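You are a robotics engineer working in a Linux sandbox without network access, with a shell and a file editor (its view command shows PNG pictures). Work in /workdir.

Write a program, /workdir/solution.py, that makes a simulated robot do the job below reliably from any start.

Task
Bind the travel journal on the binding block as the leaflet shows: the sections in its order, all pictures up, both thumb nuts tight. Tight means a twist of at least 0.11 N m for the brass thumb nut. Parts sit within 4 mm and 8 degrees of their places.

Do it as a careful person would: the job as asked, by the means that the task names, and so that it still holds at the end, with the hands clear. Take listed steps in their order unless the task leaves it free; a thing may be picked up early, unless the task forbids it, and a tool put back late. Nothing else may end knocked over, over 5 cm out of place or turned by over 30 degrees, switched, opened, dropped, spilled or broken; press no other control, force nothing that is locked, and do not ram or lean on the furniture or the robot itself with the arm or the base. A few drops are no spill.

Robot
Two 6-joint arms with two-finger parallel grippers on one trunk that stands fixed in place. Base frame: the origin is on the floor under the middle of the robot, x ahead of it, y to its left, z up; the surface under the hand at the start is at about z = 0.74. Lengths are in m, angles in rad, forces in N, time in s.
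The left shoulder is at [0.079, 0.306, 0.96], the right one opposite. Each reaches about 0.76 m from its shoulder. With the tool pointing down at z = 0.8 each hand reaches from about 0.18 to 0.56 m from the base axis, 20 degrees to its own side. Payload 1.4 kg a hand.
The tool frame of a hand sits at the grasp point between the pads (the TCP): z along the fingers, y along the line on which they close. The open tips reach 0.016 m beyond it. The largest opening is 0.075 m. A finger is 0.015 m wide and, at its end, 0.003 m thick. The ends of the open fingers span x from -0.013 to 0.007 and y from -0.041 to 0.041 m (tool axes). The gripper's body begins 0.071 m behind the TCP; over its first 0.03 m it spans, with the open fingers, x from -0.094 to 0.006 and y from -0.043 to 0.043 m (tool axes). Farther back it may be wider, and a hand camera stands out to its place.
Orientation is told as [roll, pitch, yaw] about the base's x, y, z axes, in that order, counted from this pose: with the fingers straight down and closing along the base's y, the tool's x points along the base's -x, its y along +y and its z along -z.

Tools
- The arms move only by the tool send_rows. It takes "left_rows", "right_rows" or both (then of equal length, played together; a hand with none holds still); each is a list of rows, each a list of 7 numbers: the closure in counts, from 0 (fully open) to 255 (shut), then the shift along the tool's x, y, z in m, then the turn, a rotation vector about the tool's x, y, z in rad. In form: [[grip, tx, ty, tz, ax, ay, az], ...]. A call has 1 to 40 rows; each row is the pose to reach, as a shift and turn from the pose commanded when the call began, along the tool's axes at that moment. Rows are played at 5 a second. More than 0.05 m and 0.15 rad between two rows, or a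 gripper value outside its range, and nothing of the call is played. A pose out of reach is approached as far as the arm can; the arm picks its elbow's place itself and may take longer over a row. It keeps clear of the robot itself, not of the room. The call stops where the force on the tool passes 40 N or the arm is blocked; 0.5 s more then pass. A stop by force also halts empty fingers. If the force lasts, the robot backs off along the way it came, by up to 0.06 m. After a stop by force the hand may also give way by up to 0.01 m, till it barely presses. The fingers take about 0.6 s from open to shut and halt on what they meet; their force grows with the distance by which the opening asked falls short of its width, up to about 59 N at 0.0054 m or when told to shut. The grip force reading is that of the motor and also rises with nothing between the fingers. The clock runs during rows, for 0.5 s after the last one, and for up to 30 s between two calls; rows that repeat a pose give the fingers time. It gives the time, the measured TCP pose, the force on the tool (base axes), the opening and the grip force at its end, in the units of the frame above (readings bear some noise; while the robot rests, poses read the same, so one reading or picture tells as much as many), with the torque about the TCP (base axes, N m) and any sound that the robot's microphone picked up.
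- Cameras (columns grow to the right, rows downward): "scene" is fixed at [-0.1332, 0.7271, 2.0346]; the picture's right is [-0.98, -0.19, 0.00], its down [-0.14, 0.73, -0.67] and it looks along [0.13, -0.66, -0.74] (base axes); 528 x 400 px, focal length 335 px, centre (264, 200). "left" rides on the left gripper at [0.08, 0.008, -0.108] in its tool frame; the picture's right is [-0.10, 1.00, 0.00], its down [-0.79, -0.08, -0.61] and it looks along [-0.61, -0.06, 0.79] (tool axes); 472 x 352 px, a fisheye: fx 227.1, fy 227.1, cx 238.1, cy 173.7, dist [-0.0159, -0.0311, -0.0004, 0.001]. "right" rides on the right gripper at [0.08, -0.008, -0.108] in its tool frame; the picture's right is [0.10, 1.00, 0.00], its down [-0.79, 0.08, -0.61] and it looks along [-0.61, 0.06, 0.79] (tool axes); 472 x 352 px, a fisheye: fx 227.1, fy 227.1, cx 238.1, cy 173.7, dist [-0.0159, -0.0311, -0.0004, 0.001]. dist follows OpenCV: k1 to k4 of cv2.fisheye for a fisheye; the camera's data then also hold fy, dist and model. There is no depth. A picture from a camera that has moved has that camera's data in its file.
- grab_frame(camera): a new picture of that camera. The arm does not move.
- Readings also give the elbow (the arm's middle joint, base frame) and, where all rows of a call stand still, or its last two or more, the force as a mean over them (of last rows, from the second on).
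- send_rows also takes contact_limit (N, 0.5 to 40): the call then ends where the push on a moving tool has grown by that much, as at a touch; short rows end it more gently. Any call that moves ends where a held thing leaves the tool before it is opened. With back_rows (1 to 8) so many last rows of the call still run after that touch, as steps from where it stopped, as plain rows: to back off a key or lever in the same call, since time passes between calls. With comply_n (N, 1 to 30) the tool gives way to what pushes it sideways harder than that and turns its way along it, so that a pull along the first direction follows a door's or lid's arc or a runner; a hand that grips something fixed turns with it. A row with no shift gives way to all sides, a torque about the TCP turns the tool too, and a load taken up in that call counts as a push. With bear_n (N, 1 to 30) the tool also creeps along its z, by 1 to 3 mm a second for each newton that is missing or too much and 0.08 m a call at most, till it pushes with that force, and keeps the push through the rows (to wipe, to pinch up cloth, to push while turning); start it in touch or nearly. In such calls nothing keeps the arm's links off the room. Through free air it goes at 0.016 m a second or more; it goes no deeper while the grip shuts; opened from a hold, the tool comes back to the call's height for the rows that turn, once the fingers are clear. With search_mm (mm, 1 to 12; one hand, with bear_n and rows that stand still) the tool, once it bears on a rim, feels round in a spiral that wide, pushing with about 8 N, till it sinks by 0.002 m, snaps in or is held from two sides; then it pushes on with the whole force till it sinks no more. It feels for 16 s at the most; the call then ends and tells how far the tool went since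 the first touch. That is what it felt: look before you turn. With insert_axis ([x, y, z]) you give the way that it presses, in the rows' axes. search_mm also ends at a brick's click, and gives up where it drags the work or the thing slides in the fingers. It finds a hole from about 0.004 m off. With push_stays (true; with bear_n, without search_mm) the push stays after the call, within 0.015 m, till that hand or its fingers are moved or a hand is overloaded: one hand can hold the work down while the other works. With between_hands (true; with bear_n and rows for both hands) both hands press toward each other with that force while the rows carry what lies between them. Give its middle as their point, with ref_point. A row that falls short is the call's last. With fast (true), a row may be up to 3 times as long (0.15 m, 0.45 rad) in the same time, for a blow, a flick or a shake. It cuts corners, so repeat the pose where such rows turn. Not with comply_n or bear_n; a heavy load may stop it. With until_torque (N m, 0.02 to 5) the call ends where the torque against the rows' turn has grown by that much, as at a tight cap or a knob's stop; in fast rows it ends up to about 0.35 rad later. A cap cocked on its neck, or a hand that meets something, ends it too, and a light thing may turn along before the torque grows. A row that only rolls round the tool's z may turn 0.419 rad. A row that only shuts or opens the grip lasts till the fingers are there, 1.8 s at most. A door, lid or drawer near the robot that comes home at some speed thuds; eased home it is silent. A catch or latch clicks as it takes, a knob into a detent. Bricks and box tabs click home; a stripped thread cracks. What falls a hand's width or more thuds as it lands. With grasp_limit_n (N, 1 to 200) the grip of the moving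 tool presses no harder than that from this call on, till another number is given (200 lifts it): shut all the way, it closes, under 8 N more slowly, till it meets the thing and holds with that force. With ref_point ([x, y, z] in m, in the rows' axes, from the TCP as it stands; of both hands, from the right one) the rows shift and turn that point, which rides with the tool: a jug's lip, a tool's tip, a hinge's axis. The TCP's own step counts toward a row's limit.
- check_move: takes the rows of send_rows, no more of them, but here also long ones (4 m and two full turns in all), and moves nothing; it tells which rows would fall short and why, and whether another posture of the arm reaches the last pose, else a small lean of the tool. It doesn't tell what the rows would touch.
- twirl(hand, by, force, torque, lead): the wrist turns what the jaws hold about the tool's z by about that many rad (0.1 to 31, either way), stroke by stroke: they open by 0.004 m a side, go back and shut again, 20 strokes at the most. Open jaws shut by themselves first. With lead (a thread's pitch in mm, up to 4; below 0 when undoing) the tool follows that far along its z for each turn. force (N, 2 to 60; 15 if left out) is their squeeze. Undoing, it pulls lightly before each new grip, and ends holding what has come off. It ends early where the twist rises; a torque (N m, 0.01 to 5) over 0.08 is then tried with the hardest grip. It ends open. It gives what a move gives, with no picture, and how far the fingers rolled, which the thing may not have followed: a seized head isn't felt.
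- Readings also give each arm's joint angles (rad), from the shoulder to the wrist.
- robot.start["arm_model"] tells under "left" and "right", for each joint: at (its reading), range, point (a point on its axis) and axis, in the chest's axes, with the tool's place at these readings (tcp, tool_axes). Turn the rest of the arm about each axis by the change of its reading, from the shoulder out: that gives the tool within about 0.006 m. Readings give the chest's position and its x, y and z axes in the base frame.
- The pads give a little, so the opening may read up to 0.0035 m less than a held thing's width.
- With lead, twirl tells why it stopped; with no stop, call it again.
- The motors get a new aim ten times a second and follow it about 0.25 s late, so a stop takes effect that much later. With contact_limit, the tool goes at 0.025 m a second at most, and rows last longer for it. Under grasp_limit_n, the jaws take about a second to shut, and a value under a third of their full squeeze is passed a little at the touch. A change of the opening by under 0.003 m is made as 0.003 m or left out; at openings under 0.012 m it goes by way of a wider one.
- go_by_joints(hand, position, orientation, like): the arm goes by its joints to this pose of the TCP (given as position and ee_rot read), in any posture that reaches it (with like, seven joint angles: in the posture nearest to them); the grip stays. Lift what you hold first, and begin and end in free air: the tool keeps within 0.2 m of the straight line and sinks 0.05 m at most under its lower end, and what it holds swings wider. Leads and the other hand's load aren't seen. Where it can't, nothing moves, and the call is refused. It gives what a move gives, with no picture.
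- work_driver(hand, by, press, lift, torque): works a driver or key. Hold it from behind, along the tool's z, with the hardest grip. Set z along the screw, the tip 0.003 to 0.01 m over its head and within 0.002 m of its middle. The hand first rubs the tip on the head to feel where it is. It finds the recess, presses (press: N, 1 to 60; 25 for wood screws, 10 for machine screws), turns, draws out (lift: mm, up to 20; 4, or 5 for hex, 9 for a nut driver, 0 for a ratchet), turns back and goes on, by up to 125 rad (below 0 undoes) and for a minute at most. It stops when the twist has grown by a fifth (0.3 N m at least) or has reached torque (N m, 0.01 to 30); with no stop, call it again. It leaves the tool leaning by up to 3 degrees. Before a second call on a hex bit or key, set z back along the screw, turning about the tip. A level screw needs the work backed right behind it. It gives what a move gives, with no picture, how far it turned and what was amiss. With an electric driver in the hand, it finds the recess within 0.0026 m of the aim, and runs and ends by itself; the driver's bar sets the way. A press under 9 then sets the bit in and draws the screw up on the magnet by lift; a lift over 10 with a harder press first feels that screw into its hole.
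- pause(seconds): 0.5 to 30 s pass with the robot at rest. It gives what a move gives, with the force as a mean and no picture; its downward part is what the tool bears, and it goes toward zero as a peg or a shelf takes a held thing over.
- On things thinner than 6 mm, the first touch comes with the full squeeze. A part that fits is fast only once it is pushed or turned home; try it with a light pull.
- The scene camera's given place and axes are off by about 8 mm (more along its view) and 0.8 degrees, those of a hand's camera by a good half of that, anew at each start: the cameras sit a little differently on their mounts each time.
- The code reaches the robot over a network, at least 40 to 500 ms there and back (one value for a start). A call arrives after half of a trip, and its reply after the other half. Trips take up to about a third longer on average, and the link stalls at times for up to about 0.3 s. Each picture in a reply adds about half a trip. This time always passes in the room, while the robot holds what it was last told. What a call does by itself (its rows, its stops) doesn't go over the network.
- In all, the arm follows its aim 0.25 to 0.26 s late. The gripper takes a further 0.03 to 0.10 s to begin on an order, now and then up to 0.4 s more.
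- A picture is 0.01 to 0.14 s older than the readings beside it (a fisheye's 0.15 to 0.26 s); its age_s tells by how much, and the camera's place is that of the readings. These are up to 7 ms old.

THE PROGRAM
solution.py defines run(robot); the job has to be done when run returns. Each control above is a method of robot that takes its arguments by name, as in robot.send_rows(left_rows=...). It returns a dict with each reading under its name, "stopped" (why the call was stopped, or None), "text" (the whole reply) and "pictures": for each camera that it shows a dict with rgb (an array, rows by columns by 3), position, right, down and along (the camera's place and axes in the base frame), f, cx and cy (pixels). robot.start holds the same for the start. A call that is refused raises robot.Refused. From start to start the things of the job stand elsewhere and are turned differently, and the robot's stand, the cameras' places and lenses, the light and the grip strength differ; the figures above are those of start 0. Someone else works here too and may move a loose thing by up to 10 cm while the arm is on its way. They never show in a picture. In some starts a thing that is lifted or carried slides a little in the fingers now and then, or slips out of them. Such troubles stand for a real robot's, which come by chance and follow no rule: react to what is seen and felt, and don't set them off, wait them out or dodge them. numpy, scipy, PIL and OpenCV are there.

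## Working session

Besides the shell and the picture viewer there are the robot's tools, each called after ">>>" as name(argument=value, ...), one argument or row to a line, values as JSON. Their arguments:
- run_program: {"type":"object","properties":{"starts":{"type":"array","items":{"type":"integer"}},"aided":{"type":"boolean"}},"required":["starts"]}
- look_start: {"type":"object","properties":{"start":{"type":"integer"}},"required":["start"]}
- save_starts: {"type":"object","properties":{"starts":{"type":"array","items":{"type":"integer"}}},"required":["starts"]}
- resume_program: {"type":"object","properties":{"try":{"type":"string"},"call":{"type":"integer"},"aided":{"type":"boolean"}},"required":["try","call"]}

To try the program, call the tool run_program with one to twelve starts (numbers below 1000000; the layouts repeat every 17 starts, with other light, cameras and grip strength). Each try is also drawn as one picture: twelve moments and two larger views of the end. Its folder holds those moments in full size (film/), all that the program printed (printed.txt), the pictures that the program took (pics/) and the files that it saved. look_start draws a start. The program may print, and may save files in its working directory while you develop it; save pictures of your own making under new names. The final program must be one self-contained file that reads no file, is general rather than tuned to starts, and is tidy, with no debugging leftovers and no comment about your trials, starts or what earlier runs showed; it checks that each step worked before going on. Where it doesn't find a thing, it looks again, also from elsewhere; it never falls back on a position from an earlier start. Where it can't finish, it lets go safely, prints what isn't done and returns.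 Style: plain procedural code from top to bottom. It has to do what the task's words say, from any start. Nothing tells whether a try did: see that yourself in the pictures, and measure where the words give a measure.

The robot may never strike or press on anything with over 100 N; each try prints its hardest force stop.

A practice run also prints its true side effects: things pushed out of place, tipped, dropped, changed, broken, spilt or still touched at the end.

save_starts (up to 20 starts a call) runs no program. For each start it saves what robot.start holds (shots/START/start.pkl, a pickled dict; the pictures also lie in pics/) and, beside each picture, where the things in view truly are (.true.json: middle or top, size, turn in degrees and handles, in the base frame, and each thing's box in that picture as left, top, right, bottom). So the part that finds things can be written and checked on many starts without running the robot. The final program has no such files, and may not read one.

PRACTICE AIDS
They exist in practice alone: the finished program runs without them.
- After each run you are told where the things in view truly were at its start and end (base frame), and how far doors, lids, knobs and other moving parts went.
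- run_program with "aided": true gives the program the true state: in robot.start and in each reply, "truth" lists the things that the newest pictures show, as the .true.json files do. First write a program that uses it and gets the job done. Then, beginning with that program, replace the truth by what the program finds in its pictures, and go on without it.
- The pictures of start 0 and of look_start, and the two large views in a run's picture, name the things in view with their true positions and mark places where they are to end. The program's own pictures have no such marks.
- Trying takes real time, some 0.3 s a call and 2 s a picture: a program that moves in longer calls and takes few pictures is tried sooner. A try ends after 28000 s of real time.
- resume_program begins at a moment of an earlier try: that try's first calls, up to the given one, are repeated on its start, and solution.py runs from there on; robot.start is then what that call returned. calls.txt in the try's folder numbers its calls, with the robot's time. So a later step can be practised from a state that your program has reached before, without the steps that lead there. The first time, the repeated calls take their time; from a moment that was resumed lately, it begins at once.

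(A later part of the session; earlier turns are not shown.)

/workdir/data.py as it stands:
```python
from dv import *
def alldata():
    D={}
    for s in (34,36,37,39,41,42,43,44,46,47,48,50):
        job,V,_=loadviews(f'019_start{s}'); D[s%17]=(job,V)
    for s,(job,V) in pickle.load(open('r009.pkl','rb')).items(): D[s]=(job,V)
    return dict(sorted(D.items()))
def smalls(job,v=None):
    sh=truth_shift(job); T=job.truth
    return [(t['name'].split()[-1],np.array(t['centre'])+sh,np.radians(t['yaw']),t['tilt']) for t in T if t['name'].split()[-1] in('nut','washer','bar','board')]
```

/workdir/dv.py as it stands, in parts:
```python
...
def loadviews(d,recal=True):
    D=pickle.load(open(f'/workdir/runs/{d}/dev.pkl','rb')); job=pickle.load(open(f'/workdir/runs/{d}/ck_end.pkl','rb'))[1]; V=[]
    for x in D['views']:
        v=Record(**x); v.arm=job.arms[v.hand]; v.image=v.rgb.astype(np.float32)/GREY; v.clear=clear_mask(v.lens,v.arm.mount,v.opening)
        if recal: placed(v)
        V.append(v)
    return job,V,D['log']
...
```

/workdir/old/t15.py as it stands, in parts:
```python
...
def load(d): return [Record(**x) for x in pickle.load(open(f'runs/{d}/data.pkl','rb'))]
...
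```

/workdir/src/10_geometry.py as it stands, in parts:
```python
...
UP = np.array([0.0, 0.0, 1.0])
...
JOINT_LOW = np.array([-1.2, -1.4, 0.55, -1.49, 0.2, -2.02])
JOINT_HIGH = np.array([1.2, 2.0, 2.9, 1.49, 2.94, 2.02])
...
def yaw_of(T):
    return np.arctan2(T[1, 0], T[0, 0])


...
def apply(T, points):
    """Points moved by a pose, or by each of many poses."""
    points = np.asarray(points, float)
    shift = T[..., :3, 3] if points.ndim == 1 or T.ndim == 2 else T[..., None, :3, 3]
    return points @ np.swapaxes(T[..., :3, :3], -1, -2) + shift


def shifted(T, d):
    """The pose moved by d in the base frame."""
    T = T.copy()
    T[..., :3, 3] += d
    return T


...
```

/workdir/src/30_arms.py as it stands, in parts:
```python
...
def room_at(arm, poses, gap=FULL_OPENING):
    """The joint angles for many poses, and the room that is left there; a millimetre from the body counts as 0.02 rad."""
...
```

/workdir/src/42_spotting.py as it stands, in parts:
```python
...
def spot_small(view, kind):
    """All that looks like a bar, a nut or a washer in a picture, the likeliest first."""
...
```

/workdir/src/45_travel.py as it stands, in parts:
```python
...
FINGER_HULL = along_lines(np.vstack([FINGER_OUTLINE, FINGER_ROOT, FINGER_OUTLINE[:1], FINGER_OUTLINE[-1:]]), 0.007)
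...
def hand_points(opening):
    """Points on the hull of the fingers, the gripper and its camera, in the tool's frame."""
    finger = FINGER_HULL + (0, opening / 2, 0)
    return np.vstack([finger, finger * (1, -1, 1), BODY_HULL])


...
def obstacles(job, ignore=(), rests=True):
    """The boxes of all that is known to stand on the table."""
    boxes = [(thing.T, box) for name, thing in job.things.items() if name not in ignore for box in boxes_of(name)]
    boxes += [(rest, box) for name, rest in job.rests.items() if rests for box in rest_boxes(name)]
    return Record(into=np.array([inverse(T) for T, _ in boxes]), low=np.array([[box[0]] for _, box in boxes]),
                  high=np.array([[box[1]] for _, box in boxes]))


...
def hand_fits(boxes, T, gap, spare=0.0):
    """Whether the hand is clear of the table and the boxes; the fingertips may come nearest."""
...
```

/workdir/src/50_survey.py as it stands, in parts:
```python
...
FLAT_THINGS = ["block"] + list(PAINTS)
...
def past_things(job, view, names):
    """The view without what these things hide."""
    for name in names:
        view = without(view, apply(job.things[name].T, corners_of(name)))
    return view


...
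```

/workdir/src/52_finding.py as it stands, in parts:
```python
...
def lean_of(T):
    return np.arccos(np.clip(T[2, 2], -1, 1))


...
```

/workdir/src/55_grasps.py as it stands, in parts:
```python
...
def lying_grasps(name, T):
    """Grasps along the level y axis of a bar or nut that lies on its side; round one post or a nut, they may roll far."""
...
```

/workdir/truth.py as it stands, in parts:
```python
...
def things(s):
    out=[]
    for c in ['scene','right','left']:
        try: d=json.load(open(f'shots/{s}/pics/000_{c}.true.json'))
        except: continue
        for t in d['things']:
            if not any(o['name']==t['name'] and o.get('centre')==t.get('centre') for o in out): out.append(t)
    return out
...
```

```bash
cd /workdir && cat dv.py | head -70; cat > t40.py <<'E'
from dv import *
n,job=pickle.load(open('runs/031_start4/ck_end.pkl','rb'))
for k,t in job.things.items(): print(k, np.round(t.T[:3,3],4), round(np.degrees(yaw_of(t.T)),1), round(np.degrees(lean_of(t.T)),1))
n,job=pickle.load(open('runs/031_start4/ck_0.pkl','rb'))
print(np.round(job.things['bar'].T,4))
E
python t40.py; cat dry.py
```

```text
import glob,pickle,sys
for f in sorted(glob.glob('/workdir/src/*.py')): exec(compile(open(f).read(),f,'exec'))
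np.set_printoptions(linewidth=220,suppress=True,precision=2)
def nominal(h):
    R=Rotation.from_rotvec([-0.4967,-0.5476,1.6012] if h=='left' else [-0.5334,-0.4838,1.4155]).as_matrix()
    return pose((0.08,0.008*SIDE[h],-0.108),R)
def oldviews(d):
    log=pickle.load(open(f'/workdir/runs/{d}/log.pkl','rb')); last=log[0][2]; V=[]; prev={h:None for h in HANDS}; cmd={}
    for n,k,r in log:
        if r and 'left_position' in r: last=r
        if n=='cmd': cmd[k['h']]=pose(k['p'],k['R'])
        if n=='grab_frame':
            h=k['camera']; pic=r['pictures'][h]; Tt=read_pose(last,h)
            V.append(Record(hand=h,rgb=pic['rgb'],image=pic['rgb'].astype(np.float32)/110,lens=make_lens(pic),opening=last[h+'_opening'],tool=Tt,q=joints_for(h,Tt),qc=joints_for(h,cmd[h]),reply=last))
    M={}
    for h in HANDS:
        w=[v for v in V if v.hand==h and v.tool[2,3]>1.1 and v.opening>0.07]
        if w: M[h],s=find_mount(w[0],nominal(h),w[0].opening); print(d,h,difference(M[h],nominal(h))*1e3,round(s,2))
        else: M[h]=nominal(h)
    for v in V: v.mount=M[v.hand]; v.T=v.tool@v.mount; v.clear=clear_mask(v.lens,v.mount,v.opening)
    return V
def draw(view,items,sc=3,box=None,mask=True):
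    rgb=view.rgb.copy()
    if mask: rgb[...,2]=np.where(view.clear>0,rgb[...,2],np.maximum(rgb[...,2],110))
    im=cv2.resize(rgb[...,::-1],None,fx=sc,fy=sc,interpolation=cv2.INTER_CUBIC)
    for uv,col in items:
        for u in np.reshape(uv,(-1,2)): cv2.circle(im,tuple(np.round(((u+0.5)*sc-0.5)*16).astype(int).tolist()),16,col,-1,cv2.LINE_AA,shift=4)
    if box is not None: x,y,w,h=[int(b*sc) for b in box]; im=im[max(y,0):y+h,max(x,0):x+w]
    return np.ascontiguousarray(im[::-1,::-1])
def fitpts(view,f):
    if not f.count: return []
    return [(f.found.pixels[f.good],(0,255,0)),(f.found.pixels[~f.good],(0,0,255))]
def sheet(ims,out,cols):
    H=max(i.shape[0] for i in ims); W=max(i.shape[1] for i in ims)
    ims=[cv2.copyMakeBorder(i,0,H-i.shape[0]+2,0,W-i.shape[1]+2,0) for i in ims]
    while len(ims)%cols: ims.append(np.zeros_like(ims[0]))
    cv2.imwrite(out,np.vstack([np.hstack(ims[i:i+cols]) for i in range(0,len(ims),cols)]))
COLS=[(200,0,0),(0,140,0),(0,0,220),(160,0,160),(0,140,200),(120,120,0),(0,0,0),(120,120,120)]
def plot(series,w=300,h=260,title='',line=True):
    im=np.full((h,w,3),255,np.uint8); X=np.concatenate([s[0] for s in series]); Y=np.concatenate([s[1] for s in series])
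    x0,x1,y0,y1=X.min(),X.max()+1e-9,Y.min(),Y.max()+1e-9
    f=lambda x,y:(int(30+(x-x0)/(x1-x0)*(w-36)),int(h-16-(y-y0)/(y1-y0)*(h-30)))
    def ticks(a,b):
        s=10**np.floor(np.log10((b-a)/2.5)); s*=[1,2,5][int(np.searchsorted([2,5],(b-a)/2.5/s))]; return np.arange(np.ceil(a/s),b/s)*s
    for t in ticks(x0,x1): cv2.line(im,f(t,y0),f(t,y1),(220,220,220)); cv2.putText(im,f'{t:g}',(f(t,y0)[0]-8,h-3),0,0.35,(0,0,0))
    for t in ticks(y0,y1): cv2.line(im,f(x0,t),f(x1,t),(220,220,220)); cv2.putText(im,f'{t:g}',(1,f(x0,t)[1]+3),0,0.35,(0,0,0))
    for k,(x,y) in enumerate(series):
        P=[f(a,b) for a,b in zip(x,y)]
        if line: cv2.polylines(im,[np.array(P)],False,COLS[k%8],1,cv2.LINE_AA)
        for p in P: cv2.circle(im,p,1+(not line),COLS[k%8],-1)
    cv2.putText(im,title,(34,11),0,0.4,(0,0,0)); return im
def rect(view,P,z,u0,u1,v0,v1,res=0.00025,grid=10):
    U,W=np.meshgrid(np.arange(u0,u1,res)+res/2,np.arange(v1,v0,-res)-res/2); uv=project(view,apply(P,np.stack([U,W,U*0+z],-1)))
    im=cv2.remap(view.rgb,uv.astype(np.float32),None,cv2.INTER_CUBIC)[...,::-1].copy(); ov=im.copy()
    for x in range(int(np.ceil(u0*1000/grid))*grid,int(u1*1000)+1,grid):
        c=int(round((x/1000-u0)/res)); cv2.line(ov,(c,0),(c,9999),(255,255,255) if x else (0,255,255))
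        if x%(2*grid)==0: cv2.putText(im,str(x),(c+2,10),0,0.4,(255,255,255));cv2.putText(ov,str(x),(c+2,10),0,0.4,(255,255,255))
    for y in range(int(np.ceil(v0*1000/grid))*grid,int(v1*1000)+1,grid):
        c=int(round((v1-y/1000)/res)); cv2.line(ov,(0,c),(9999,c),(255,255,255) if y else (0,255,255))
        if y%(2*grid)==0: cv2.putText(im,str(y),(2,c-2),0,0.4,(255,255,255));cv2.putText(ov,str(y),(2,c-2),0,0.4,(255,255,255))
    return cv2.addWeighted(im,0.7,ov,0.3,0)
NAMES={'black':'back','brown':'front','binding':'block'}
def truth_poses(T):
    out={}
    for t in T:
        if 'yaw' not in t: continue
        n=t['name'].split()[0]; n=NAMES.get(n,n)
        if 'section' in t['name'] or 'cover' in t['name']: out[n]=flat_pose(*t['centre'][:2],t['centre'][2]+0.002,np.radians(t['yaw']))
        elif n=='block': out[n]=flat_pose(*t['centre'][:2],0.77,np.radians(t['yaw']))
    return out
block [0.45 0.17 0.77] -85.6 0.0
purple [ 0.4  -0.04  0.76] -87.7 0.0
yellow [0.35 0.43 0.76] -102.0 0.0
teal [0.61 0.38 0.76] -101.9 0.0
red [ 0.49 -0.03  0.76] -87.8 0.0
green [0.44 0.41 0.76] -101.9 0.0
pink [ 0.58 -0.03  0.76] -87.7 0.0
blue [0.52 0.4  0.76] -101.9 0.0
orange [ 0.32 -0.04  0.76] -87.6 0.0
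back [0.32 0.2  0.76] -101.7 0.0
front [0.61 0.18 0.76] -76.7 0.0
bar [ 0.69 -0.16  0.75] -141.4 98.5
first nut [0.25 0.   0.75] 0.0 0.0
second nut [ 0.28 -0.19  0.75] -0.0 0.0
first washer [ 0.55 -0.21  0.76] 0.0 0.0
second washer [ 0.6  -0.21  0.76] 0.0 0.0
[[-0.09 -0.68  0.73  0.69]
 [-0.08  0.74  0.67 -0.16]
 [-0.99 -0.   -0.13  0.75]
 [ 0.    0.    0.    1.  ]]
# offline dry run of the planner: motions are replaced by teleports
import dv
from data import *
import time
D=alldata(); deg=np.degrees
def desc(p):
    g=p.grasp; R=g.T[:3,:3]
    return f"{p.arm.hand[0].upper()}{p.cost:.1f}"+(f"[u{g.point[0]*1e3:.0f},t{deg(g.tilt):.0f},r{deg(np.arcsin(R[2,1])):.0f}]" if p.cost>2.2 or len(sys.argv)==2 else '')
def f_pick(job,name,plan):
    out.append(('>' if plan.goal.floor else '')+desc(plan)); plan.arm.held=Record(name=name); del job.things[name]; return True
def f_put(job,arm,goal):
    n=arm.held.name; arm.held=None; T=goal.T
    if n in PAINTS: job.things[n]=thing_at(levelled(T,REST_Z+thickness(n)))
    else:
        st=T if is_lying(T) else levelled(T@pose(R=turn((0,np.pi*(T[2,2]<0),0))),0)
        job.things[n]=thing_at(pose(np.r_[T[:2,3],goal.floor-TABLE_Z+table_height(st,kind_of(n))],st[:3,:3])); out.append(f'({T[0,3]:.2f},{T[1,3]:.2f}{"L" if is_lying(T) else ""})')
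_hook=dv.plan_hook
def f_hook(job,name,c,d,l):
    h=_hook(job,name,c,d,l); out.append(f'hook:{name[:5]}{l*1e3:.0f}'+(f'/{deg(np.arccos(-h.first[2,2])):.0f}' if h else '/NONE')); return h
no=lambda *a,**k:None
dv.pick=f_pick; dv.put_down=f_put; dv.plan_hook=f_hook; dv.find=no; dv.travel=no; dv.move=no; dv.settle=no; dv.look_at_block=lambda job,arm:(None,job.things['block'].T); dv.hold_at=lambda arm,T:T; dv.within_reach=lambda arm,T:T
for s,(j0,V) in D.items():
    if len(sys.argv)>1 and str(s) not in sys.argv[1:]: continue
    t0=time.time(); job=Record(arms=j0.arms,things={n:thing_at(j0.things[n].T) for n in FLAT_THINGS},bare=np.zeros(TABLE_POINTS.shape[:2]),failed_grasps=[])
    for a in job.arms.values(): a.held=None; a.berth=0.022
    job.rests={n:levelled(job.things[n].T,REST_Z) for n in PAINTS}
    for v in V:
        if v.tag.startswith('survey'): note_bare_table(job,v)
    if len(sys.argv)==2: cv2.imwrite('v/a.png',cv2.resize(job.bare[::-1,::-1].astype(np.uint8)*255,None,fx=2,fy=2))
    nn=list(NUTS); ww=list(WASHERS)
    for k,c,yaw,tilt in smalls(j0):
        if k=='bar': job.things['bar']=thing_at(flat_pose(*c[:2],c[2]-.0295,yaw)) if not tilt else thing_at(agreed_places([(v,f) for v in V if v.tag.startswith('survey') for f in spot_small(v,'bar')],'bar')[0].T)
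        if k=='nut' and nn: job.things[nn.pop(0)]=thing_at(resting(job,pose(c),'nut') if not tilt else flat_pose(*c[:2],.74,yaw)@LYING_NUT)
        if k=='washer' and ww: job.things[ww.pop(0)]=thing_at(pose(np.r_[c[:2],.7585]))
    B=job.things['block'].T; line=[]
    for name in ['bar','back']+list(SECTION_PAINTS)+['front']+WASHERS+NUTS:
        out=[]
        if name=='bar':
            seat=POCKET; goals=[goal_at(B@POCKET@flat_pose(0,0,0,a),slant_cost=4) for a in (0,np.pi)]; rise=.03
            try: stand_bar_on_block(job,goals)
            except RuntimeError as e: out.append('FAIL1')
        elif name in PAINTS: seat=pose((0,0,stack_height(job)+thickness(name))); goals=[goal_at(shifted(B@seat,UP*.013),slant_cost=1)]; rise=.05-seat[2,3]
        else:
            h=HOLES[int(name[0]=='s')]; seat=pose(h+(0,0,.0415 if 'wash' in name else .056)); goals=[goal_at(flat_pose(*apply(B,h+(0,0,.056)),a),slant_cost=9) for a in np.arange(24)*np.pi/12]; rise=.016
        try: dv.fetch(job,name,goals,rise).arm.held=None
        except RuntimeError as e: out=out[:5]+['FAIL']
        note_on_block(job,name,seat); line+=[name.split()[-1][:2]+':'+' '.join(out)]*(len(out)>1 or len(out[0])>4 or out[0]=='FAIL')
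    for n in NUTS:
        try: p=plan_strokes(job,n); line.append(f'{p.arm.hand[0]}t{deg(p.tilt):.0f}:{p.high-p.low:.1f}')
        except RuntimeError: line.append('NOSTROKE')
    print(s,' | '.join(line),f'{time.time()-t0:.0f}s',flush=True)
```

```bash
cd /workdir && cat src/45_travel.py src/30_arms.py
```

```text
# ---------------------------------------------------------------- getting about

TRAVEL_Z = 0.855


def along_lines(corners, step):
    return np.vstack([np.linspace(a, b, 2 + int(np.linalg.norm(np.subtract(b, a)) / step))
                      for a, b in zip(corners[:-1], corners[1:])])


FINGER_HULL = along_lines(np.vstack([FINGER_OUTLINE, FINGER_ROOT, FINGER_OUTLINE[:1], FINGER_OUTLINE[-1:]]), 0.007)
BODY_HULL = np.vstack([patch(-0.1, 0.006, -0.044, 0.044, 0.015) + (0, 0, -0.069),
                       patch(0.088, 0.088, -0.022, 0.022, 0.015) + (0, 0, -0.1),
                       patch(0.105, 0.105, -0.022, 0.022, 0.015) + (0, 0, -0.118)])


def hand_points(opening):
    """Points on the hull of the fingers, the gripper and its camera, in the tool's frame."""
    finger = FINGER_HULL + (0, opening / 2, 0)
    return np.vstack([finger, finger * (1, -1, 1), BODY_HULL])


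def load_points(arm):
    points = hand_points(arm.opening)
    return points if arm.held is None else np.vstack([points, apply(arm.held.T, arm.held.points)])


def within_reach(arm, T):
    """The pose drawn toward the shoulder as far as the elbow needs, or away from the robot's body."""
    for _ in range(60):
        q = joints_at(arm, T)
        if q[2] < JOINT_LOW[2]:
            T = shifted(T, -0.002 * np.array([np.cos(q[0]), np.sin(q[0]), 0]))
        elif T[0, 3] < 0.35 and body_room(arm, q, max(arm.gap, arm.opening)) < -0.002:
            T = shifted(T, (0.002, 0, 0))
        else:
            break
    return T


def raised(arm, T):
    """The pose lifted till the hand and its load are above all things."""
    return within_reach(arm, shifted(T, UP * max(TRAVEL_Z - apply(T, load_points(arm))[:, 2].min(), 0)))


def travel(job, arm, goal, rest=2):
    """Goes up, across by the joints and down again; the other arm makes way first."""
    other = job.arms[HANDS[1 - HANDS.index(arm.hand)]]
    if SIDE[arm.hand] * goal[1, 3] < 0.4 and SIDE[other.hand] * tool_of(other)[1, 3] < 0.3:
        park(job, other)
    pace = 0.2 if arm.held is None else 0.14
    start = tool_of(arm)
    first, last = raised(arm, start), raised(arm, goal)
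    q0, q1 = joints_at(arm, first), joints_at(arm, last)
    if joint_room(joints_at(arm, goal)) < -0.06:
        raise RuntimeError("a pose is out of the %s arm's reach" % arm.hand)
    length = max(1.15 * np.linalg.norm(difference(last, first)[:3]), 0.33 * np.abs(q1 - q0).max(),
                 0.33 * np.linalg.norm(difference(last, first)[3:]), 1e-6)
    path = straight_path(arm, start, first, 0.6 * pace) if first[2, 3] - start[2, 3] > 0.002 else []
    path += [joints_at(arm, raised(arm, tool_at(arm, q0 + share * (q1 - q0)))) for share in eased(length, pace / 5)]
    path += straight_path(arm, last, goal, 0.5 * pace) if last[2, 3] - goal[2, 3] > 0.002 else []
    follow(job, arm, path, rest)


def hand_pose(x, y, z, yaw=0.0, pitch=0.0, roll=0.0):
    """A tool pose turned by yaw and then leant about the base's x and y."""
    return pose((x, y, z), turn((roll, pitch, 0)) @ turn((0, 0, yaw)) @ TOOL_DOWN)


def park(job, arm):
    side = SIDE[arm.hand]
    travel(job, arm, hand_pose(0.24, 0.45 * side, 0.93, 0.6 * side), rest=0)


def hand_turn(yaw, tilt, roll=0.0):
    """A tool turned by yaw; tilt then lowers the camera's side and roll one finger."""
    return turn((0, 0, yaw)) @ turn((roll, 0, 0)) @ turn((0, -tilt, 0)) @ TOOL_DOWN


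def bearing(arm, point):
    """The direction and level distance of a point from the arm's shoulder."""
    offset = point[:2] - (SHOULDER_X, SIDE[arm.hand] * SHOULDER_Y)
    return np.arctan2(offset[1], offset[0]), np.linalg.norm(offset)


# ---------------------------------------------------------------- keeping clear of things

TABLE_CELL = 0.003
TABLE_POINTS = np.stack(np.meshgrid(*[np.arange(a, b, TABLE_CELL) for a, b in WORK_AREA.T], [TABLE_Z], indexing="ij"), -1)[:, :, 0]
TABLE_PAINT = np.array([106, 114, 89.5])
LIKE_TABLE = like_paint(TABLE_PAINT, 0.5, 1.5, 0.05)


def rest_boxes(name):
    """The floor and the two rails under a plate's first place; the sections' rests join up to racks."""
    half, foot = 0.044 if name in SECTION_PAINTS else 0.035, TABLE_Z - REST_Z
    return [((-0.062, -half, foot), (0.062, half, TRAY_Z - REST_Z)),
            ((-0.059, -half, foot), (-0.047, half, 0)), ((0.047, -half, foot), (0.059, half, 0))]


def obstacles(job, ignore=(), rests=True):
    """The boxes of all that is known to stand on the table."""
    boxes = [(thing.T, box) for name, thing in job.things.items() if name not in ignore for box in boxes_of(name)]
    boxes += [(rest, box) for name, rest in job.rests.items() if rests for box in rest_boxes(name)]
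    return Record(into=np.array([inverse(T) for T, _ in boxes]), low=np.array([[box[0]] for _, box in boxes]),
                  high=np.array([[box[1]] for _, box in boxes]))


def clearance(boxes, points):
    """How far each point is from the nearest box."""
    local = apply(boxes.into, points)
    outside = np.maximum(boxes.low - local, local - boxes.high)
    return (np.linalg.norm(np.maximum(outside, 0), axis=2) + np.minimum(outside.max(2), 0)).min(0)


def hand_fits(boxes, T, gap, spare=0.0):
    """Whether the hand is clear of the table and the boxes; the fingertips may come nearest."""
    local = hand_points(gap)
    points = apply(T, local)
    needed = spare + np.interp(local[:, 2], (-0.06, -0.02, 0.012), (0.008, 0.004, 0.0002))
    low = points[:, 2] < TRAVEL_Z + spare
    return bool((points[:, 2] - TABLE_Z > needed).all() and (clearance(boxes, points[low]) > needed[low]).all())


def note_bare_table(job, view):
    """Adds a view's votes on where the table is bare; a vote against counts less, as a thing hides more than its foot."""
    pixels = project(view, TABLE_POINTS)
    colours = sample(cv2.blur(view.image, (2, 2)), pixels)
    shown = (np.linalg.norm(TABLE_POINTS - view.T[:3, 3], axis=-1) < 0.42) & (sample(view.clear, pixels) > 0.99)
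    hues = colours[..., ::2] / (colours[..., 1:2] + 0.01)
    likely = shown & (LIKE_TABLE(colours) > 0.2)
    if likely.sum() > 500:
        likely &= np.linalg.norm(hues - np.median(hues[likely], 0), axis=-1) < 0.07
        job.bare += np.where(likely, 1, -0.6) * shown


def is_bare(job, points):
    """Whether bare table was seen under each point."""
    cells = np.round((points[..., :2] - WORK_AREA[0]) / TABLE_CELL).astype(int)
    cells = np.clip(cells, 0, np.array(job.bare.shape) - 1)
    return job.bare[cells[..., 0], cells[..., 1]] > 0


def look_at(job, point, away, swing=0.0):
    """A picture with the point in front of a camera, at least this far beyond the fingers."""
    options = []
    for arm in job.arms.values():
        views = [(pose(point - R @ (0.006, 0, gap), R), 1.2 * abs(tilt) + 0.8 * abs(yaw - swing) + 12 * (gap - away))
                 for yaw in np.linspace(-1.5, 1.5, 9) for tilt in (-0.2, 0, 0.2, 0.4, 0.6)
                 for R in [hand_turn(bearing(arm, point)[0] + yaw, tilt)] for gap in away + np.arange(0, 0.3, 0.025)]
        poses = np.array([T for T, _ in views])
        joints, rooms = room_at(arm, poses)
        rays = apply(poses, arm.mount[None, :3, 3])[:, 0] - point
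        hidden = point[0] + rays[:, 0] * (BEAM_TOP - point[2]) / rays[:, 2] < BEAM_FRONT + 0.02
        costs = bearing(arm, point)[1] + 50 * np.maximum(0.08 - rooms, 0) + 5 * hidden + 3 * np.maximum(-SIDE[arm.hand] * joints[:, 0] - 0.7, 0)
        options += [(cost + more, arm, T) for (T, cost), more, room in zip(views, costs, rooms) if room > -0.04]
    boxes = obstacles(job)
    for _, arm, T in sorted(options, key=lambda option: option[0]):
        if apply(T, hand_points(FULL_OPENING))[:, 2].min() > TABLE_Z + 0.035 and hand_fits(boxes, T, FULL_OPENING, 0.015):
            arm.gap = FULL_OPENING
            travel(job, arm, T)
            view = look(job, arm)
            note_bare_table(job, view)
            return view
    raise RuntimeError("there is no room to look")


# ---------------------------------------------------------------- moving the soft arms

FULL_OPENING = 0.075
GEAR_PLAY = 1e-3 * np.array([2.8, 0, 0, 0.5, 1.6, 1.1])
WORK_POSTURE = np.array([0.0, 0.6, 1.55, 1.0, np.pi / 2, 0.0])
JOINT_GIVE = 1e-3 * np.array([0, 7.0, -5.6, -17.0, -13.6, 0])


def camera_pose(picture):
    axes = np.array([picture["right"], picture["down"], picture["along"]]).T
    return pose(picture["position"], turn(turn_of(axes)))


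def new_arm(hand, start):
    q, picture = read_joints(start, hand), start["pictures"][hand]
    tool = forward(hand, q)
    mount = inverse(tool) @ camera_pose(picture)
    return Record(hand=hand, q=q, play=np.zeros(6), command=tool, sense=np.zeros(6),
                  gap=FULL_OPENING, opening=FULL_OPENING, twist=0.0, berth=0.022, held=None, mount=mount,
                  lens=make_lens(picture), gains=np.ones(3), offsets=np.zeros(6), shift=np.zeros(3), wrist=np.eye(4))


def tool_at(arm, q):
    """Where the fingers truly are when the joints read q."""
    return shifted(forward(arm.hand, q + arm.offsets + JOINT_GIVE * (q - WORK_POSTURE)), arm.shift) @ arm.wrist


def tool_of(arm):
    return tool_at(arm, arm.q + arm.play)


def joints_at(arm, T):
    q = joints_for(arm.hand, shifted(T @ inverse(arm.wrist), -arm.shift)) - arm.offsets
    return WORK_POSTURE + (q - WORK_POSTURE) / (1 + JOINT_GIVE)


def joint_room(q):
    """How far the joint nearest to its limit is from it."""
    return np.minimum(q - JOINT_LOW, JOINT_HIGH - q).min(-1)


def body_room(arm, q, gap=FULL_OPENING):
    """How far the hand may still come toward the robot's crossbeam and shoulders."""
    tips = gap / 2 + 0.0035
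    corners = [(x, side * y, z) for side in (1, -1) for x, y, z in (
        (0.006, tips, 0.016), (-0.006, tips, 0.016), (0.006, tips + 0.014, -0.035), (-0.114, 0.045, -0.035), (0.095, 0.012, -0.121),
        (-0.053, 0.063, -0.054), (0.001, 0.063, -0.054), (-0.053, 0.063, -0.067), (0.001, 0.063, -0.067))]
    x, y, z = np.moveaxis(apply(forward(arm.hand, q), corners), -1, 0)
    beam = np.linalg.norm(np.maximum([x - BEAM_FRONT, np.abs(y) - 0.426, z - BEAM_TOP, BEAM_BOTTOM - z], 0), axis=0)
    shoulder = np.linalg.norm([x - SHOULDER_X, np.abs(y) - SHOULDER_Y, np.maximum(z - 1.0, 0)], axis=0) - 0.05
    return np.minimum(beam, shoulder).min(-1) - arm.berth


def room_at(arm, poses, gap=FULL_OPENING):
    """The joint angles for many poses, and the room that is left there; a millimetre from the body counts as 0.02 rad."""
    q = joints_at(arm, poses)
    room = joint_room(q)
    near = (poses[..., 0, 3] < 0.35) & (room > -0.1)
    room[near] = np.minimum(room[near], 20 * body_room(arm, q[near], gap))
    return q, room


def friction(hand, q):
    """How far each joint sags past its command, and how far it trails it."""
    wrist = chain(hand, q)[2][4]
    out = np.hypot(wrist[0] - SHOULDER_X, wrist[1] - SIDE[hand] * SHOULDER_Y) - 0.4
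    return (1e-3 * np.array([0, 3 + 12 * out, 2.5, 0, 0, 0]),
            1e-3 * np.array([5.8, 22.5 + 62 * out, 12.5, 9, 10, 8.5]))


def take_up_play(arm, q):
    arm.play = np.clip(arm.play - (q - arm.q), -GEAR_PLAY, GEAR_PLAY)
    arm.q = q


def take_readings(job, reply):
    for hand, arm in job.arms.items():
        take_up_play(arm, read_joints(reply, hand))
        arm.opening, arm.twist = reply[hand + "_opening"], reply[hand + "_ft_torque"][2]


def pin_command(job, arm):
    """Commands the pose that the arm has, so that the commanded pose is known again."""
    arm.command = forward(arm.hand, np.clip(arm.q - friction(arm.hand, arm.q)[0], JOINT_LOW - 0.03, JOINT_HIGH + 0.03))
    angles = Rotation.from_matrix(arm.command[:3, :3] @ TOOL_DOWN).as_euler("xyz")
    try:
        take_readings(job, job.robot.go_by_joints(hand=arm.hand, position=arm.command[:3, 3].tolist(),
                                                  orientation=angles.tolist()))
    except job.robot.Refused:
        take_readings(job, job.robot.pause(seconds=0.5))
    arm.sense = np.zeros(6)


def send(job, arm, commands, **options):
    """Plays commanded poses, one a row. Returns why the robot stopped, or None."""
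    poses = [arm.command]
    for T in commands:
        step = difference(T, poses[-1])
        count = int(max(np.linalg.norm(step[:3]) / 0.048, np.linalg.norm(step[3:]) / 0.145)) + 1
        poses += [between(poses[-1], T, k / count) for k in range(1, count + 1)]
    grip = float(np.clip(255 * (1 - arm.gap / FULL_OPENING), 0, 255))
    poses = poses[1:]
    while poses:
        rows = []
        for T in poses[:40]:
            relative = inverse(arm.command) @ T
            rows.append([grip] + relative[:3, 3].tolist() + turn_of(relative[:3, :3]).tolist())
            if np.linalg.norm(rows[-1][4:]) > 2.8:
                break
        reply = job.robot.send_rows(**{arm.hand + "_rows": rows}, **options)
        arm.command, poses = poses[len(rows) - 1], poses[len(rows):]
        take_readings(job, reply)
        if reply["stopped"] or "out of reach" in reply["text"]:
            arm.berth += 0.003 * ("robot's body" in reply["text"])
            for each in job.arms.values():
                pin_command(job, each)
            return reply["stopped"] or "a pose was out of reach"
    return None


def command_for(arm, motors):
    return forward(arm.hand, np.clip(motors, JOINT_LOW - (0, 0, 0.1, 0.04, 0.04, 0.035), JOINT_HIGH + 0.035))


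def follow(job, arm, path, rest=2, **options):
    """Leads the arm along joint angles, commanding each joint ahead by its friction."""
    level, sense = arm.q + arm.play, np.zeros(6)
    levels, senses = [level], [sense]
    for q in path:
        moving = np.abs(q - level) > 0.002
        sense = np.where(moving, np.sign(q - level), sense)
        level = np.where(moving | (sense * (q - level) > 0), q, level)
        levels.append(level)
        senses.append(sense)
    commands = []
    for level, sense, coming in zip(levels, senses, senses[1:] + senses[-1:]):
        sag, band = friction(arm.hand, level)
        lead = np.where(coming != sense, 0.7 * coming, sense)
        motor = level + np.where(lead == 0, -arm.play, lead * (band + GEAR_PLAY))
        commands.append(command_for(arm, motor - sag))
    for level in levels[1:len(levels) // 2]:
        take_up_play(arm, level)
    arm.sense = senses[-1]
    stopped = send(job, arm, commands + commands[-1:] * rest, **options)
    if stopped:
        raise RuntimeError("the %s arm was stopped: %s" % (arm.hand, stopped))


def eased(length, limit):
    """Shares of a way, one a row, that start and end gently; length and limit are in the same unit."""
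    count = int(np.ceil(length / limit))
    steps = np.minimum(np.minimum(np.arange(1, count + 3), np.arange(count + 2, 0, -1)) ** 1.5 / 5, 1)
    return np.cumsum(steps) / steps.sum()


def straight_path(arm, start, goal, speed):
    step = difference(goal, start)
    length = max(np.linalg.norm(step[:3]), 0.2 * np.linalg.norm(step[3:]), 1e-6)
    return [joints_at(arm, between(start, goal, share)) for share in eased(length, speed / 5)]


def move(job, arm, *goals, speed=0.05, rest=2):
    """Moves the fingers in straight lines through the poses."""
    path, start = [], tool_of(arm)
    for goal in goals:
        path += straight_path(arm, start, goal, speed)
        start = goal
    if min(joint_room(q) for q in path) < min(-0.06, joint_room(arm.q) - 0.03):
        raise RuntimeError("a pose is out of the %s arm's reach" % arm.hand)
    follow(job, arm, path, rest)


def sunk(arm, q, point, height):
    """The joint angles at which the shoulder alone has brought a point of the tool to this height."""
    for _ in range(3):
        at = apply(tool_at(arm, q), point)
        q = q + np.eye(6)[1] * (at[2] - height) / (bearing(arm, at)[1] - 0.02)
    return q


def correction(q, slopes, error, movers):
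    """A small step of the joints that takes an error away; those that are of little use are left alone."""
    give = movers * np.array([0.005, 0.012, 0.008, 0.02, 0.02, 0.03]) ** 2
    for _ in range(3):
        step = give * (slopes.T @ np.linalg.solve(slopes * give @ slopes.T + np.eye(6), error))
        stuck = np.where(step > 0, q + step > JOINT_HIGH + 0.02, q + step < JOINT_LOW - 0.02)
        give = np.where(stuck | (np.linalg.norm(slopes * step, axis=0) < 0.35), 0, give)
    return np.where(give > 0, step, 0)


def settle(job, arm, goal, point=(0, 0, 0.012), within=(0.0007, 0.001, 0.02, 0.012), tries=5, ahead=False):
    """Corrects what friction left: within holds the level, height, tilt and turn errors allowed at a point of the tool.

    The wrist does it if it can, as it moves more finely. With ahead, the goal is to be met when the shoulder sinks.
    """
    allowed = np.array(within)[[0, 0, 1, 2, 2, 3]]
    goal = goal @ pose(point)

    def miss(q):
        return difference(goal, tool_at(arm, sunk(arm, q, point, goal[2, 3]) if ahead else q) @ pose(point)) / allowed

    for attempt in range(tries + 1):
        q = arm.q + arm.play
        error = miss(q)
        worst = max(np.hypot(*error[:2]), np.abs(error[2:]).max())
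        if attempt == tries or worst < 1:
            return worst
        slopes = np.array([(error - miss(q + 1e-4 * e)) / 1e-4 for e in np.eye(6)]).T
        step = correction(q, slopes, error, np.array([0, not ahead, 0, 1, 1, 1]))
        if np.abs(error - slopes @ step).max() > 0.8:
            step = correction(q, slopes, error, np.array([1, not ahead, 1, 1, 1, 1]))
        sag, band = friction(arm.hand, q)
        sense = np.sign(step)
        fresh = q + step - sag + sense * (band + GEAR_PLAY)
        further = np.clip(joints_for(arm.hand, arm.command) + 0.9 * step, fresh - 0.008, fresh + 0.008)
        motors = np.where(sense == 0, arm.q - sag, np.where(sense == arm.sense, further, fresh))
        arm.sense = sense
        stopped = send(job, arm, [command_for(arm, motors)] * 3)
        if stopped:
            raise RuntimeError("the %s arm was stopped: %s" % (arm.hand, stopped))


def set_grip(job, arm, gap, force=None, rows=2):
    """Opens or shuts the fingers to a gap while the joints stay where they are."""
    arm.gap, arm.sense = gap, np.zeros(6)
    still = forward(arm.hand, arm.q - friction(arm.hand, arm.q)[0])
    send(job, arm, [still] * rows, **({"grasp_limit_n": force} if force else {}))


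def look(job, arm):
    picture = job.robot.grab_frame(camera=arm.hand)["pictures"][arm.hand]
    return placed(Record(arm=arm, q=arm.q + arm.play, lens=arm.lens, image=balanced(picture["rgb"] / GREY, arm.gains),
                         clear=clear_mask(arm.lens, arm.mount, arm.opening)))


def placed(view):
    """Sets the view's camera pose by what is now known of the arm."""
    view.T = tool_at(view.arm, view.q) @ view.arm.mount
    return view


# ---------------------------------------------------------------- learning where the hands truly are

# Per arm: six joint offsets, the fingers' error in the work posture, and a shift and turn of the hand.
ERROR_SPREAD = np.array([0.012, 0.018, 0.018, 0.06, 0.04, 0.06, 0.003, 0.003, 0.008] + [0.0012] * 3 + [0.006] * 3)
POSE_NOISE = np.diag([0.0007] * 3 + [0.004] * 3) ** 2


def set_errors(arm, errors):
    arm.offsets = errors[:6]
    arm.shift = errors[6:9] + (forward(arm.hand, WORK_POSTURE) - forward(arm.hand, WORK_POSTURE + arm.offsets))[:3, 3]
    arm.wrist = pose(errors[9:12], turn(errors[12:]))


def note_sighting(job, view, fit, place):
    """Keeps a sighting of a thing that lies level; place is shared by all sightings of it at that spot."""
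    weight = fit.info @ np.linalg.inv(3 * np.eye(6) + POSE_NOISE @ fit.info)
    job.sightings.append(Record(arm=view.arm, q=view.q, seen=inverse(view.T @ inverse(view.arm.mount)) @ fit.T,
                                weight=(weight + weight.T) / 2, place=place))


def calibrate(job, rounds=2):
    """Finds the arms' errors and the things' places that agree best with all sightings."""
    places = list({id(s.place): s.place for s in job.sightings}.values())
    column = {id(place): 30 + 3 * k for k, place in enumerate(places)}
    home = {hand: jacobian(hand, WORK_POSTURE)[:3] for hand in HANDS}
    prior = np.r_[np.tile(ERROR_SPREAD ** -2.0, 2), np.ones(3 * len(places))]
    for _ in range(rounds):
        normal, slope = np.diag(prior), -prior * np.r_[job.errors, np.zeros(3 * len(places))]
        for s in job.sightings:
            _, axes, points = chain(s.arm.hand, s.q + s.arm.offsets)
            tool = tool_at(s.arm, s.q)
            thing, R = tool @ s.seen, tool[:3, :3]
            slopes = np.zeros((6, 18))
            slopes[:, :6] = np.vstack([np.cross(axes, thing[:3, 3] - s.arm.shift - points).T - home[s.arm.hand], np.transpose(axes)])
            slopes[:3, 6:9], slopes[:3, 9:12] = np.eye(3), R
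            slopes[:, 12:15] = np.vstack([np.cross(R.T, thing[:3, 3] - tool[:3, 3]).T, R])
            slopes[[0, 1, 5], [15, 16, 17]] = -1
            error = difference(s.place.T, thing)
            weight = s.weight / (1 + error @ s.weight @ error / 25)
            at = np.r_[15 * HANDS.index(s.arm.hand) + np.arange(15), column[id(s.place)] + np.arange(3)]
            normal[np.ix_(at, at)] += slopes.T @ weight @ slopes
            slope[at] += slopes.T @ weight @ error
        step = np.linalg.solve(normal, slope)
        job.errors = job.errors + step[:30]
        for k, hand in enumerate(HANDS):
            set_errors(job.arms[hand], job.errors[15 * k:15 * k + 15])
        for place in places:
            x, y, yaw = step[column[id(place)]:][:3]
            place.T = nudged(place.T, np.array([x, y, 0, 0, 0, yaw]))
```

```bash
cd /workdir && sed -n 70,140p dv.py | grep -n "^def " ; cat > t40.py <<'E'
from dv import *
np.set_printoptions(precision=4)
n,job=pickle.load(open('runs/031_start4/ck_end.pkl','rb'))
print(job.things['bar'].T)
job,V,log=loadviews('031_start4',False)
for v in V:
    if v.n in (41,43,45):
        print(v.n,v.T[:3,3])
        for f in spot_small(past_things(job,v,FLAT_THINGS),'bar'): print('  ',f.T[:3,3],np.degrees(yaw_of(f.T)),np.degrees(lean_of(f.T)),f.merit,f.support)
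print([t for t in V[-1].truth if 'bar' in t['name']])
E
python t40.py; OMP_NUM_THREADS=1 timeout 500 python dry.py 4
```

```text
2:def quiet(f,*a):
21:def look(job,arm):
25:def checkpoint(job,name):
28:def restore(robot,path):
30:def finish(job):
32:def loadviews(d,recal=True):
39:def mm(T): return np.round(np.r_[T[:3,3]*1000,np.degrees(yaw_of(T))],1)
40:def show(V,out='v/a.png',cols=3,sc=1.2):
46:def all_truth(job):
52:def report(job):
58:def recal(job,V):
68:def truth_shift(job):
70:def zoom(v,p,half=0.02,size=240,items=(),gamma=1):
[[-0.1152 -0.6676  0.7355  0.6918]
 [-0.0919  0.7444  0.6613 -0.1629]
 [-0.9891  0.0086 -0.1472  0.7481]
 [ 0.      0.      0.      1.    ]]
41 [ 0.5543 -0.1917  0.8499]
   [ 0.7003 -0.1635  0.7464] -137.95023256758665 97.25297348133105 0.7666666666666667 0.7666666666666667
43 [ 0.5438 -0.1998  0.8678]
   [ 0.696  -0.1617  0.7418] -138.74890577117182 97.31005005760406 0.6555555555555556 0.6555555555555556
45 [ 0.4963 -0.2077  0.8872]
   [ 0.6962 -0.1612  0.7465] -138.2316069165714 97.161906544622 0.8777777777777778 0.8777777777777778
[{'name': 'brass post bar', 'centre': [0.719, -0.143, 0.746], 'size': [0.018, 0.054, 0.059], 'yaw': 43.0, 'tilt': 97, 'foot_top_z': [0.734, 0.758]}]
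4 ba:>R10.1[u0,t50,r0] (0.35,-0.18L) >L5.8[u0,t40,r0] (0.35,-0.18) >R2.3[u0,t32,r0] (0.45,0.12) L0.0[u0,t8,r0] | ba:L0.0[u-18,t0,r0] | pu:L0.1[u-18,t0,r0] | ye:L0.5[u0,t-12,r0] | te:L0.7[u-18,t-24,r0] | re:L0.5[u-18,t24,r0] | gr:L0.3[u-18,t-12,r0] | pi:L1.7[u-33,t39,r3] | bl:L0.2[u-18,t0,r0] | or:L0.6[u-33,t24,r0] | fr:L1.0[u-18,t33,r0] | wa:>R1.5[u0,t0,r0] (0.32,-0.04) L1.3[u0,t10,r0] | wa:>R1.8[u0,t0,r0] (0.32,-0.04) L1.2[u0,t10,r0] | nu:>R1.4[u0,t0,r0] (0.32,-0.04) L0.1[u0,t0,r0] | nu:L0.4[u0,t-10,r0] | lt0:4.1 | lt0:4.1 6s
```

```bash
cd /workdir && cat > t41.py <<'E'
from dv import *
np.set_printoptions(precision=3)
n,job=pickle.load(open('runs/031_start4/ck_end.pkl','rb'))
T=job.things['bar'].T; arm=job.arms['right']
print(arm.offsets, arm.shift, JOINT_LOW, JOINT_HIGH)
G=lying_grasps('bar',T); P=T@np.array([g.T for g in G])
q,room=room_at(arm,np.array([shifted(P,UP*z) for z in (0,0.015)]))
room=room.min(0); boxes=obstacles(job)
for i in np.argsort(-room)[:25]:
    g=G[i]; pts=apply(P[i],hand_points(g.gap))
    print(g.point,round(np.degrees(g.tilt)),round(np.degrees(np.arcsin(P[i][2,1]))),round(room[i],3),q[0,i],hand_fits(boxes,P[i],g.gap),hand_fits(obstacles(job,['bar']),P[i],g.gap),round(pts[2*len(FINGER_HULL):,2].min()-.74,4))
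E
python t41.py; grep -n "def boxes_of" -A22 src/40_models.py; sed -n 1,30p src/40_models.py
```

```text
[-0.011 -0.022  0.005  0.065 -0.032  0.026] [ 0.015 -0.002 -0.012] [-1.2  -1.4   0.55 -1.49  0.2  -2.02] [1.2  2.   2.9  1.49 2.94 2.02]
[0.    0.018 0.018] 50 -10 0.647 [ 0.221  1.131  1.198 -0.108  1.311 -0.497] False False 0.0076
[0.    0.018 0.018] 45 -10 0.511 [ 0.236  1.167  1.066  0.068  1.362 -0.508] False False 0.0212
[0.    0.018 0.018] 50 0 0.5 [ 0.181  1.192  1.052  0.037  1.177 -0.41 ] False False 0.0097
[0.    0.    0.016] 50 -4 0.483 [ 0.167  1.199  1.035  0.032  1.209 -0.466] False False 0.0101
[ 0.    -0.018  0.018] 50 -10 0.468 [ 0.165  1.214  1.019 -0.001  1.268 -0.537] False False 0.0076
[0.    0.    0.016] 50 0 0.411 [ 0.152  1.234  0.963  0.094  1.156 -0.433] False False 0.0097
[0.    0.018 0.03 ] 50 0 0.397 [ 0.192  1.242  0.949  0.087  1.185 -0.401] False False 0.0097
[0.    0.018 0.018] 40 -10 0.334 [ 0.25   1.227  0.894  0.258  1.413 -0.513] False False 0.0331
[0.    0.    0.016] 50 4 0.328 [ 0.136  1.268  0.882  0.168  1.103 -0.4  ] False False 0.0101
[0.    0.018 0.018] 45 0 0.323 [ 0.194  1.249  0.88   0.238  1.22  -0.434] False False 0.0235
[0.    0.018 0.018] 50 10 0.313 [ 0.143  1.277  0.866  0.197  1.043 -0.328] False False 0.0076
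[0.    0.    0.016] 45 -4 0.309 [ 0.181  1.254  0.867  0.228  1.257 -0.486] False False 0.0239
[ 0.    -0.018  0.018] 45 -10 0.303 [ 0.18   1.265  0.859  0.187  1.323 -0.549] False False 0.0212
[0.    0.    0.028] 50 0 0.297 [ 0.163  1.289  0.849  0.149  1.165 -0.424] False False 0.0097
[ 0.    -0.018  0.018] 50 0 0.262 [ 0.127  1.305  0.815  0.181  1.139 -0.452] False False 0.0097
[0.    0.    0.016] 45 0 0.209 [ 0.164  1.303  0.767  0.307  1.201 -0.458] False False 0.0235
[0.    0.018 0.03 ] 45 0 0.186 [ 0.204  1.315  0.745  0.305  1.227 -0.425] False False 0.0235
[ 0.    -0.018  0.03 ] 50 0 0.114 [ 0.139  1.376  0.668  0.252  1.147 -0.443] False False 0.0097
[0.    0.    0.016] 45 4 0.077 [ 0.149  1.359  0.64   0.406  1.145 -0.431] False False 0.0239
[0.    0.018 0.018] 35 -10 0.07 [ 0.264  1.331  0.641  0.485  1.463 -0.515] False False 0.0448
[0.    0.018 0.018] 40 0 0.054 [ 0.206  1.352  0.622  0.477  1.264 -0.453] False False 0.0356
[ 0.    -0.018  0.018] 40 -10 0.051 [ 0.195  1.361  0.618  0.41   1.377 -0.557] False False 0.0331
[0.    0.    0.016] 40 -4 0.044 [ 0.194  1.355  0.613  0.461  1.306 -0.5  ] False False 0.036
[0.    0.    0.028] 45 0 0.035 [ 0.176  1.385  0.597  0.39   1.208 -0.448] False False 0.0235
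[0.    0.018 0.018] 45 10 0.031 [ 0.153  1.383  0.595  0.456  1.078 -0.367] False False 0.0212
173:def boxes_of(name):
174-    """Boxes, each as its lowest and highest corner, that hold a thing."""
175-    if name in PAINTS:
176-        return [(np.r_[-PLATE_HALF, -thickness(name)], np.r_[PLATE_HALF, 0])]
177-    if name == "block":
178-        return [(np.r_[-BLOCK_HALF, TABLE_Z - BLOCK_Z], np.r_[BLOCK_HALF, BLOCK_BASE]),
179-                ((-0.09, -0.034, BLOCK_BASE), (-0.057, 0.034, 0)), ((-0.057, -0.022, BLOCK_BASE), (0.087, 0.022, 0))]
180-    if name == "bar":
181-        return [(np.r_[-BAR_HALF, 0], np.r_[BAR_HALF, BAR_THICKNESS])] + [
182-            ((-POST_RADIUS, y - POST_RADIUS, 0), (POST_RADIUS, y + POST_RADIUS, POST_TOP)) for y in (POST_Y, -POST_Y)]
183-    half = np.array((NUT_RADIUS, NUT_RADIUS, NUT_HEIGHT / 2) if kind_of(name) == "nut" else
184-                    (WASHER_RADIUS, WASHER_RADIUS, WASHER_HEIGHT / 2))
185-    return [(-half, half)]
186-
187-
188-def corners_of(name):
189-    return np.vstack([box_corners(*box) for box in boxes_of(name)])
190-
191-
192-def paint_misses(colour):
193-    """How unlike each paint a colour is, allowing for more or less light and for sheen."""
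194-    gains, sheens = [a.reshape(-1, 1) for a in np.meshgrid(np.geomspace(0.55, 1.7, 40), np.arange(-30, 61, 5))]
195-    odd = (np.log(gains[:, 0]) / 0.2) ** 2 + (sheens[:, 0] / 15) ** 2


# ---------------------------------------------------------------- what the things look like

TABLE_Z, REST_Z, BLOCK_Z = 0.74, 0.754, 0.77
SECTION_PAINTS = {"purple": (150, 97, 180), "yellow": (250, 202, 46), "teal": (53, 161, 152), "red": (232, 66, 54),
                  "green": (94, 156, 58), "pink": (262, 182, 199), "blue": (66, 98, 179), "orange": (264, 155, 66)}
PAINTS = dict(SECTION_PAINTS, back=(66, 58, 53), front=(148, 82, 42))
LIKE = {name: like_paint(np.array(colour), spread=0.08) for name, colour in PAINTS.items()}
MATT_PAINTS = dict(PAINTS, pink=(255, 143, 160), orange=(255, 127, 32))
LIKE_NEAR = {name: like_paint(np.array(colour), 0.3, 1.6, 0.08, (0, 45, 70)) if name in SECTION_PAINTS else
             like_paint(np.array(colour), 0.45, 1.6, 0.08, (0, 45, 70, 95, 120)) for name, colour in MATT_PAINTS.items()}
LIKE_WOOD = like_paint(np.array((225, 172, 113)), 0.62, 1.4, 0.07)
LIKE_PAPER = like_paint(np.array((250, 236, 205)), 0.7, 1.4, 0.12)

# A plate is a section or a cover. Its frame lies in the middle of its top, x from the holes to the free end.
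PLATE_HALF = np.array([0.085, 0.0279])
HOLES = np.array([(-0.073, 0.018, 0), (-0.073, -0.018, 0)])
NEAR_SIGHT = 0.16  # within this distance the paper in a section's side shows apart from its paint
PICTURES = dict({name: (-0.0225, 0.0783, -0.0203, 0.0203) for name in SECTION_PAINTS}, front=(0.0377, 0.0725, -0.024, 0.024))


def thickness(name):
    return 0.004 if name in SECTION_PAINTS else 0.0035


def box_edges(u0, u1, v0, v1, z, sense, like, sigma=0.35, trim=0.002):
    """The four sides of a level rectangle; sense is 1 where like() rates its inside and -1 its outside."""
    return [line_edge((u0 + trim, v0, z), (u1 - trim, v0, z), (0, -sense, 0), like, sigma=sigma),
            line_edge((u0 + trim, v1, z), (u1 - trim, v1, z), (0, sense, 0), like, sigma=sigma),
```

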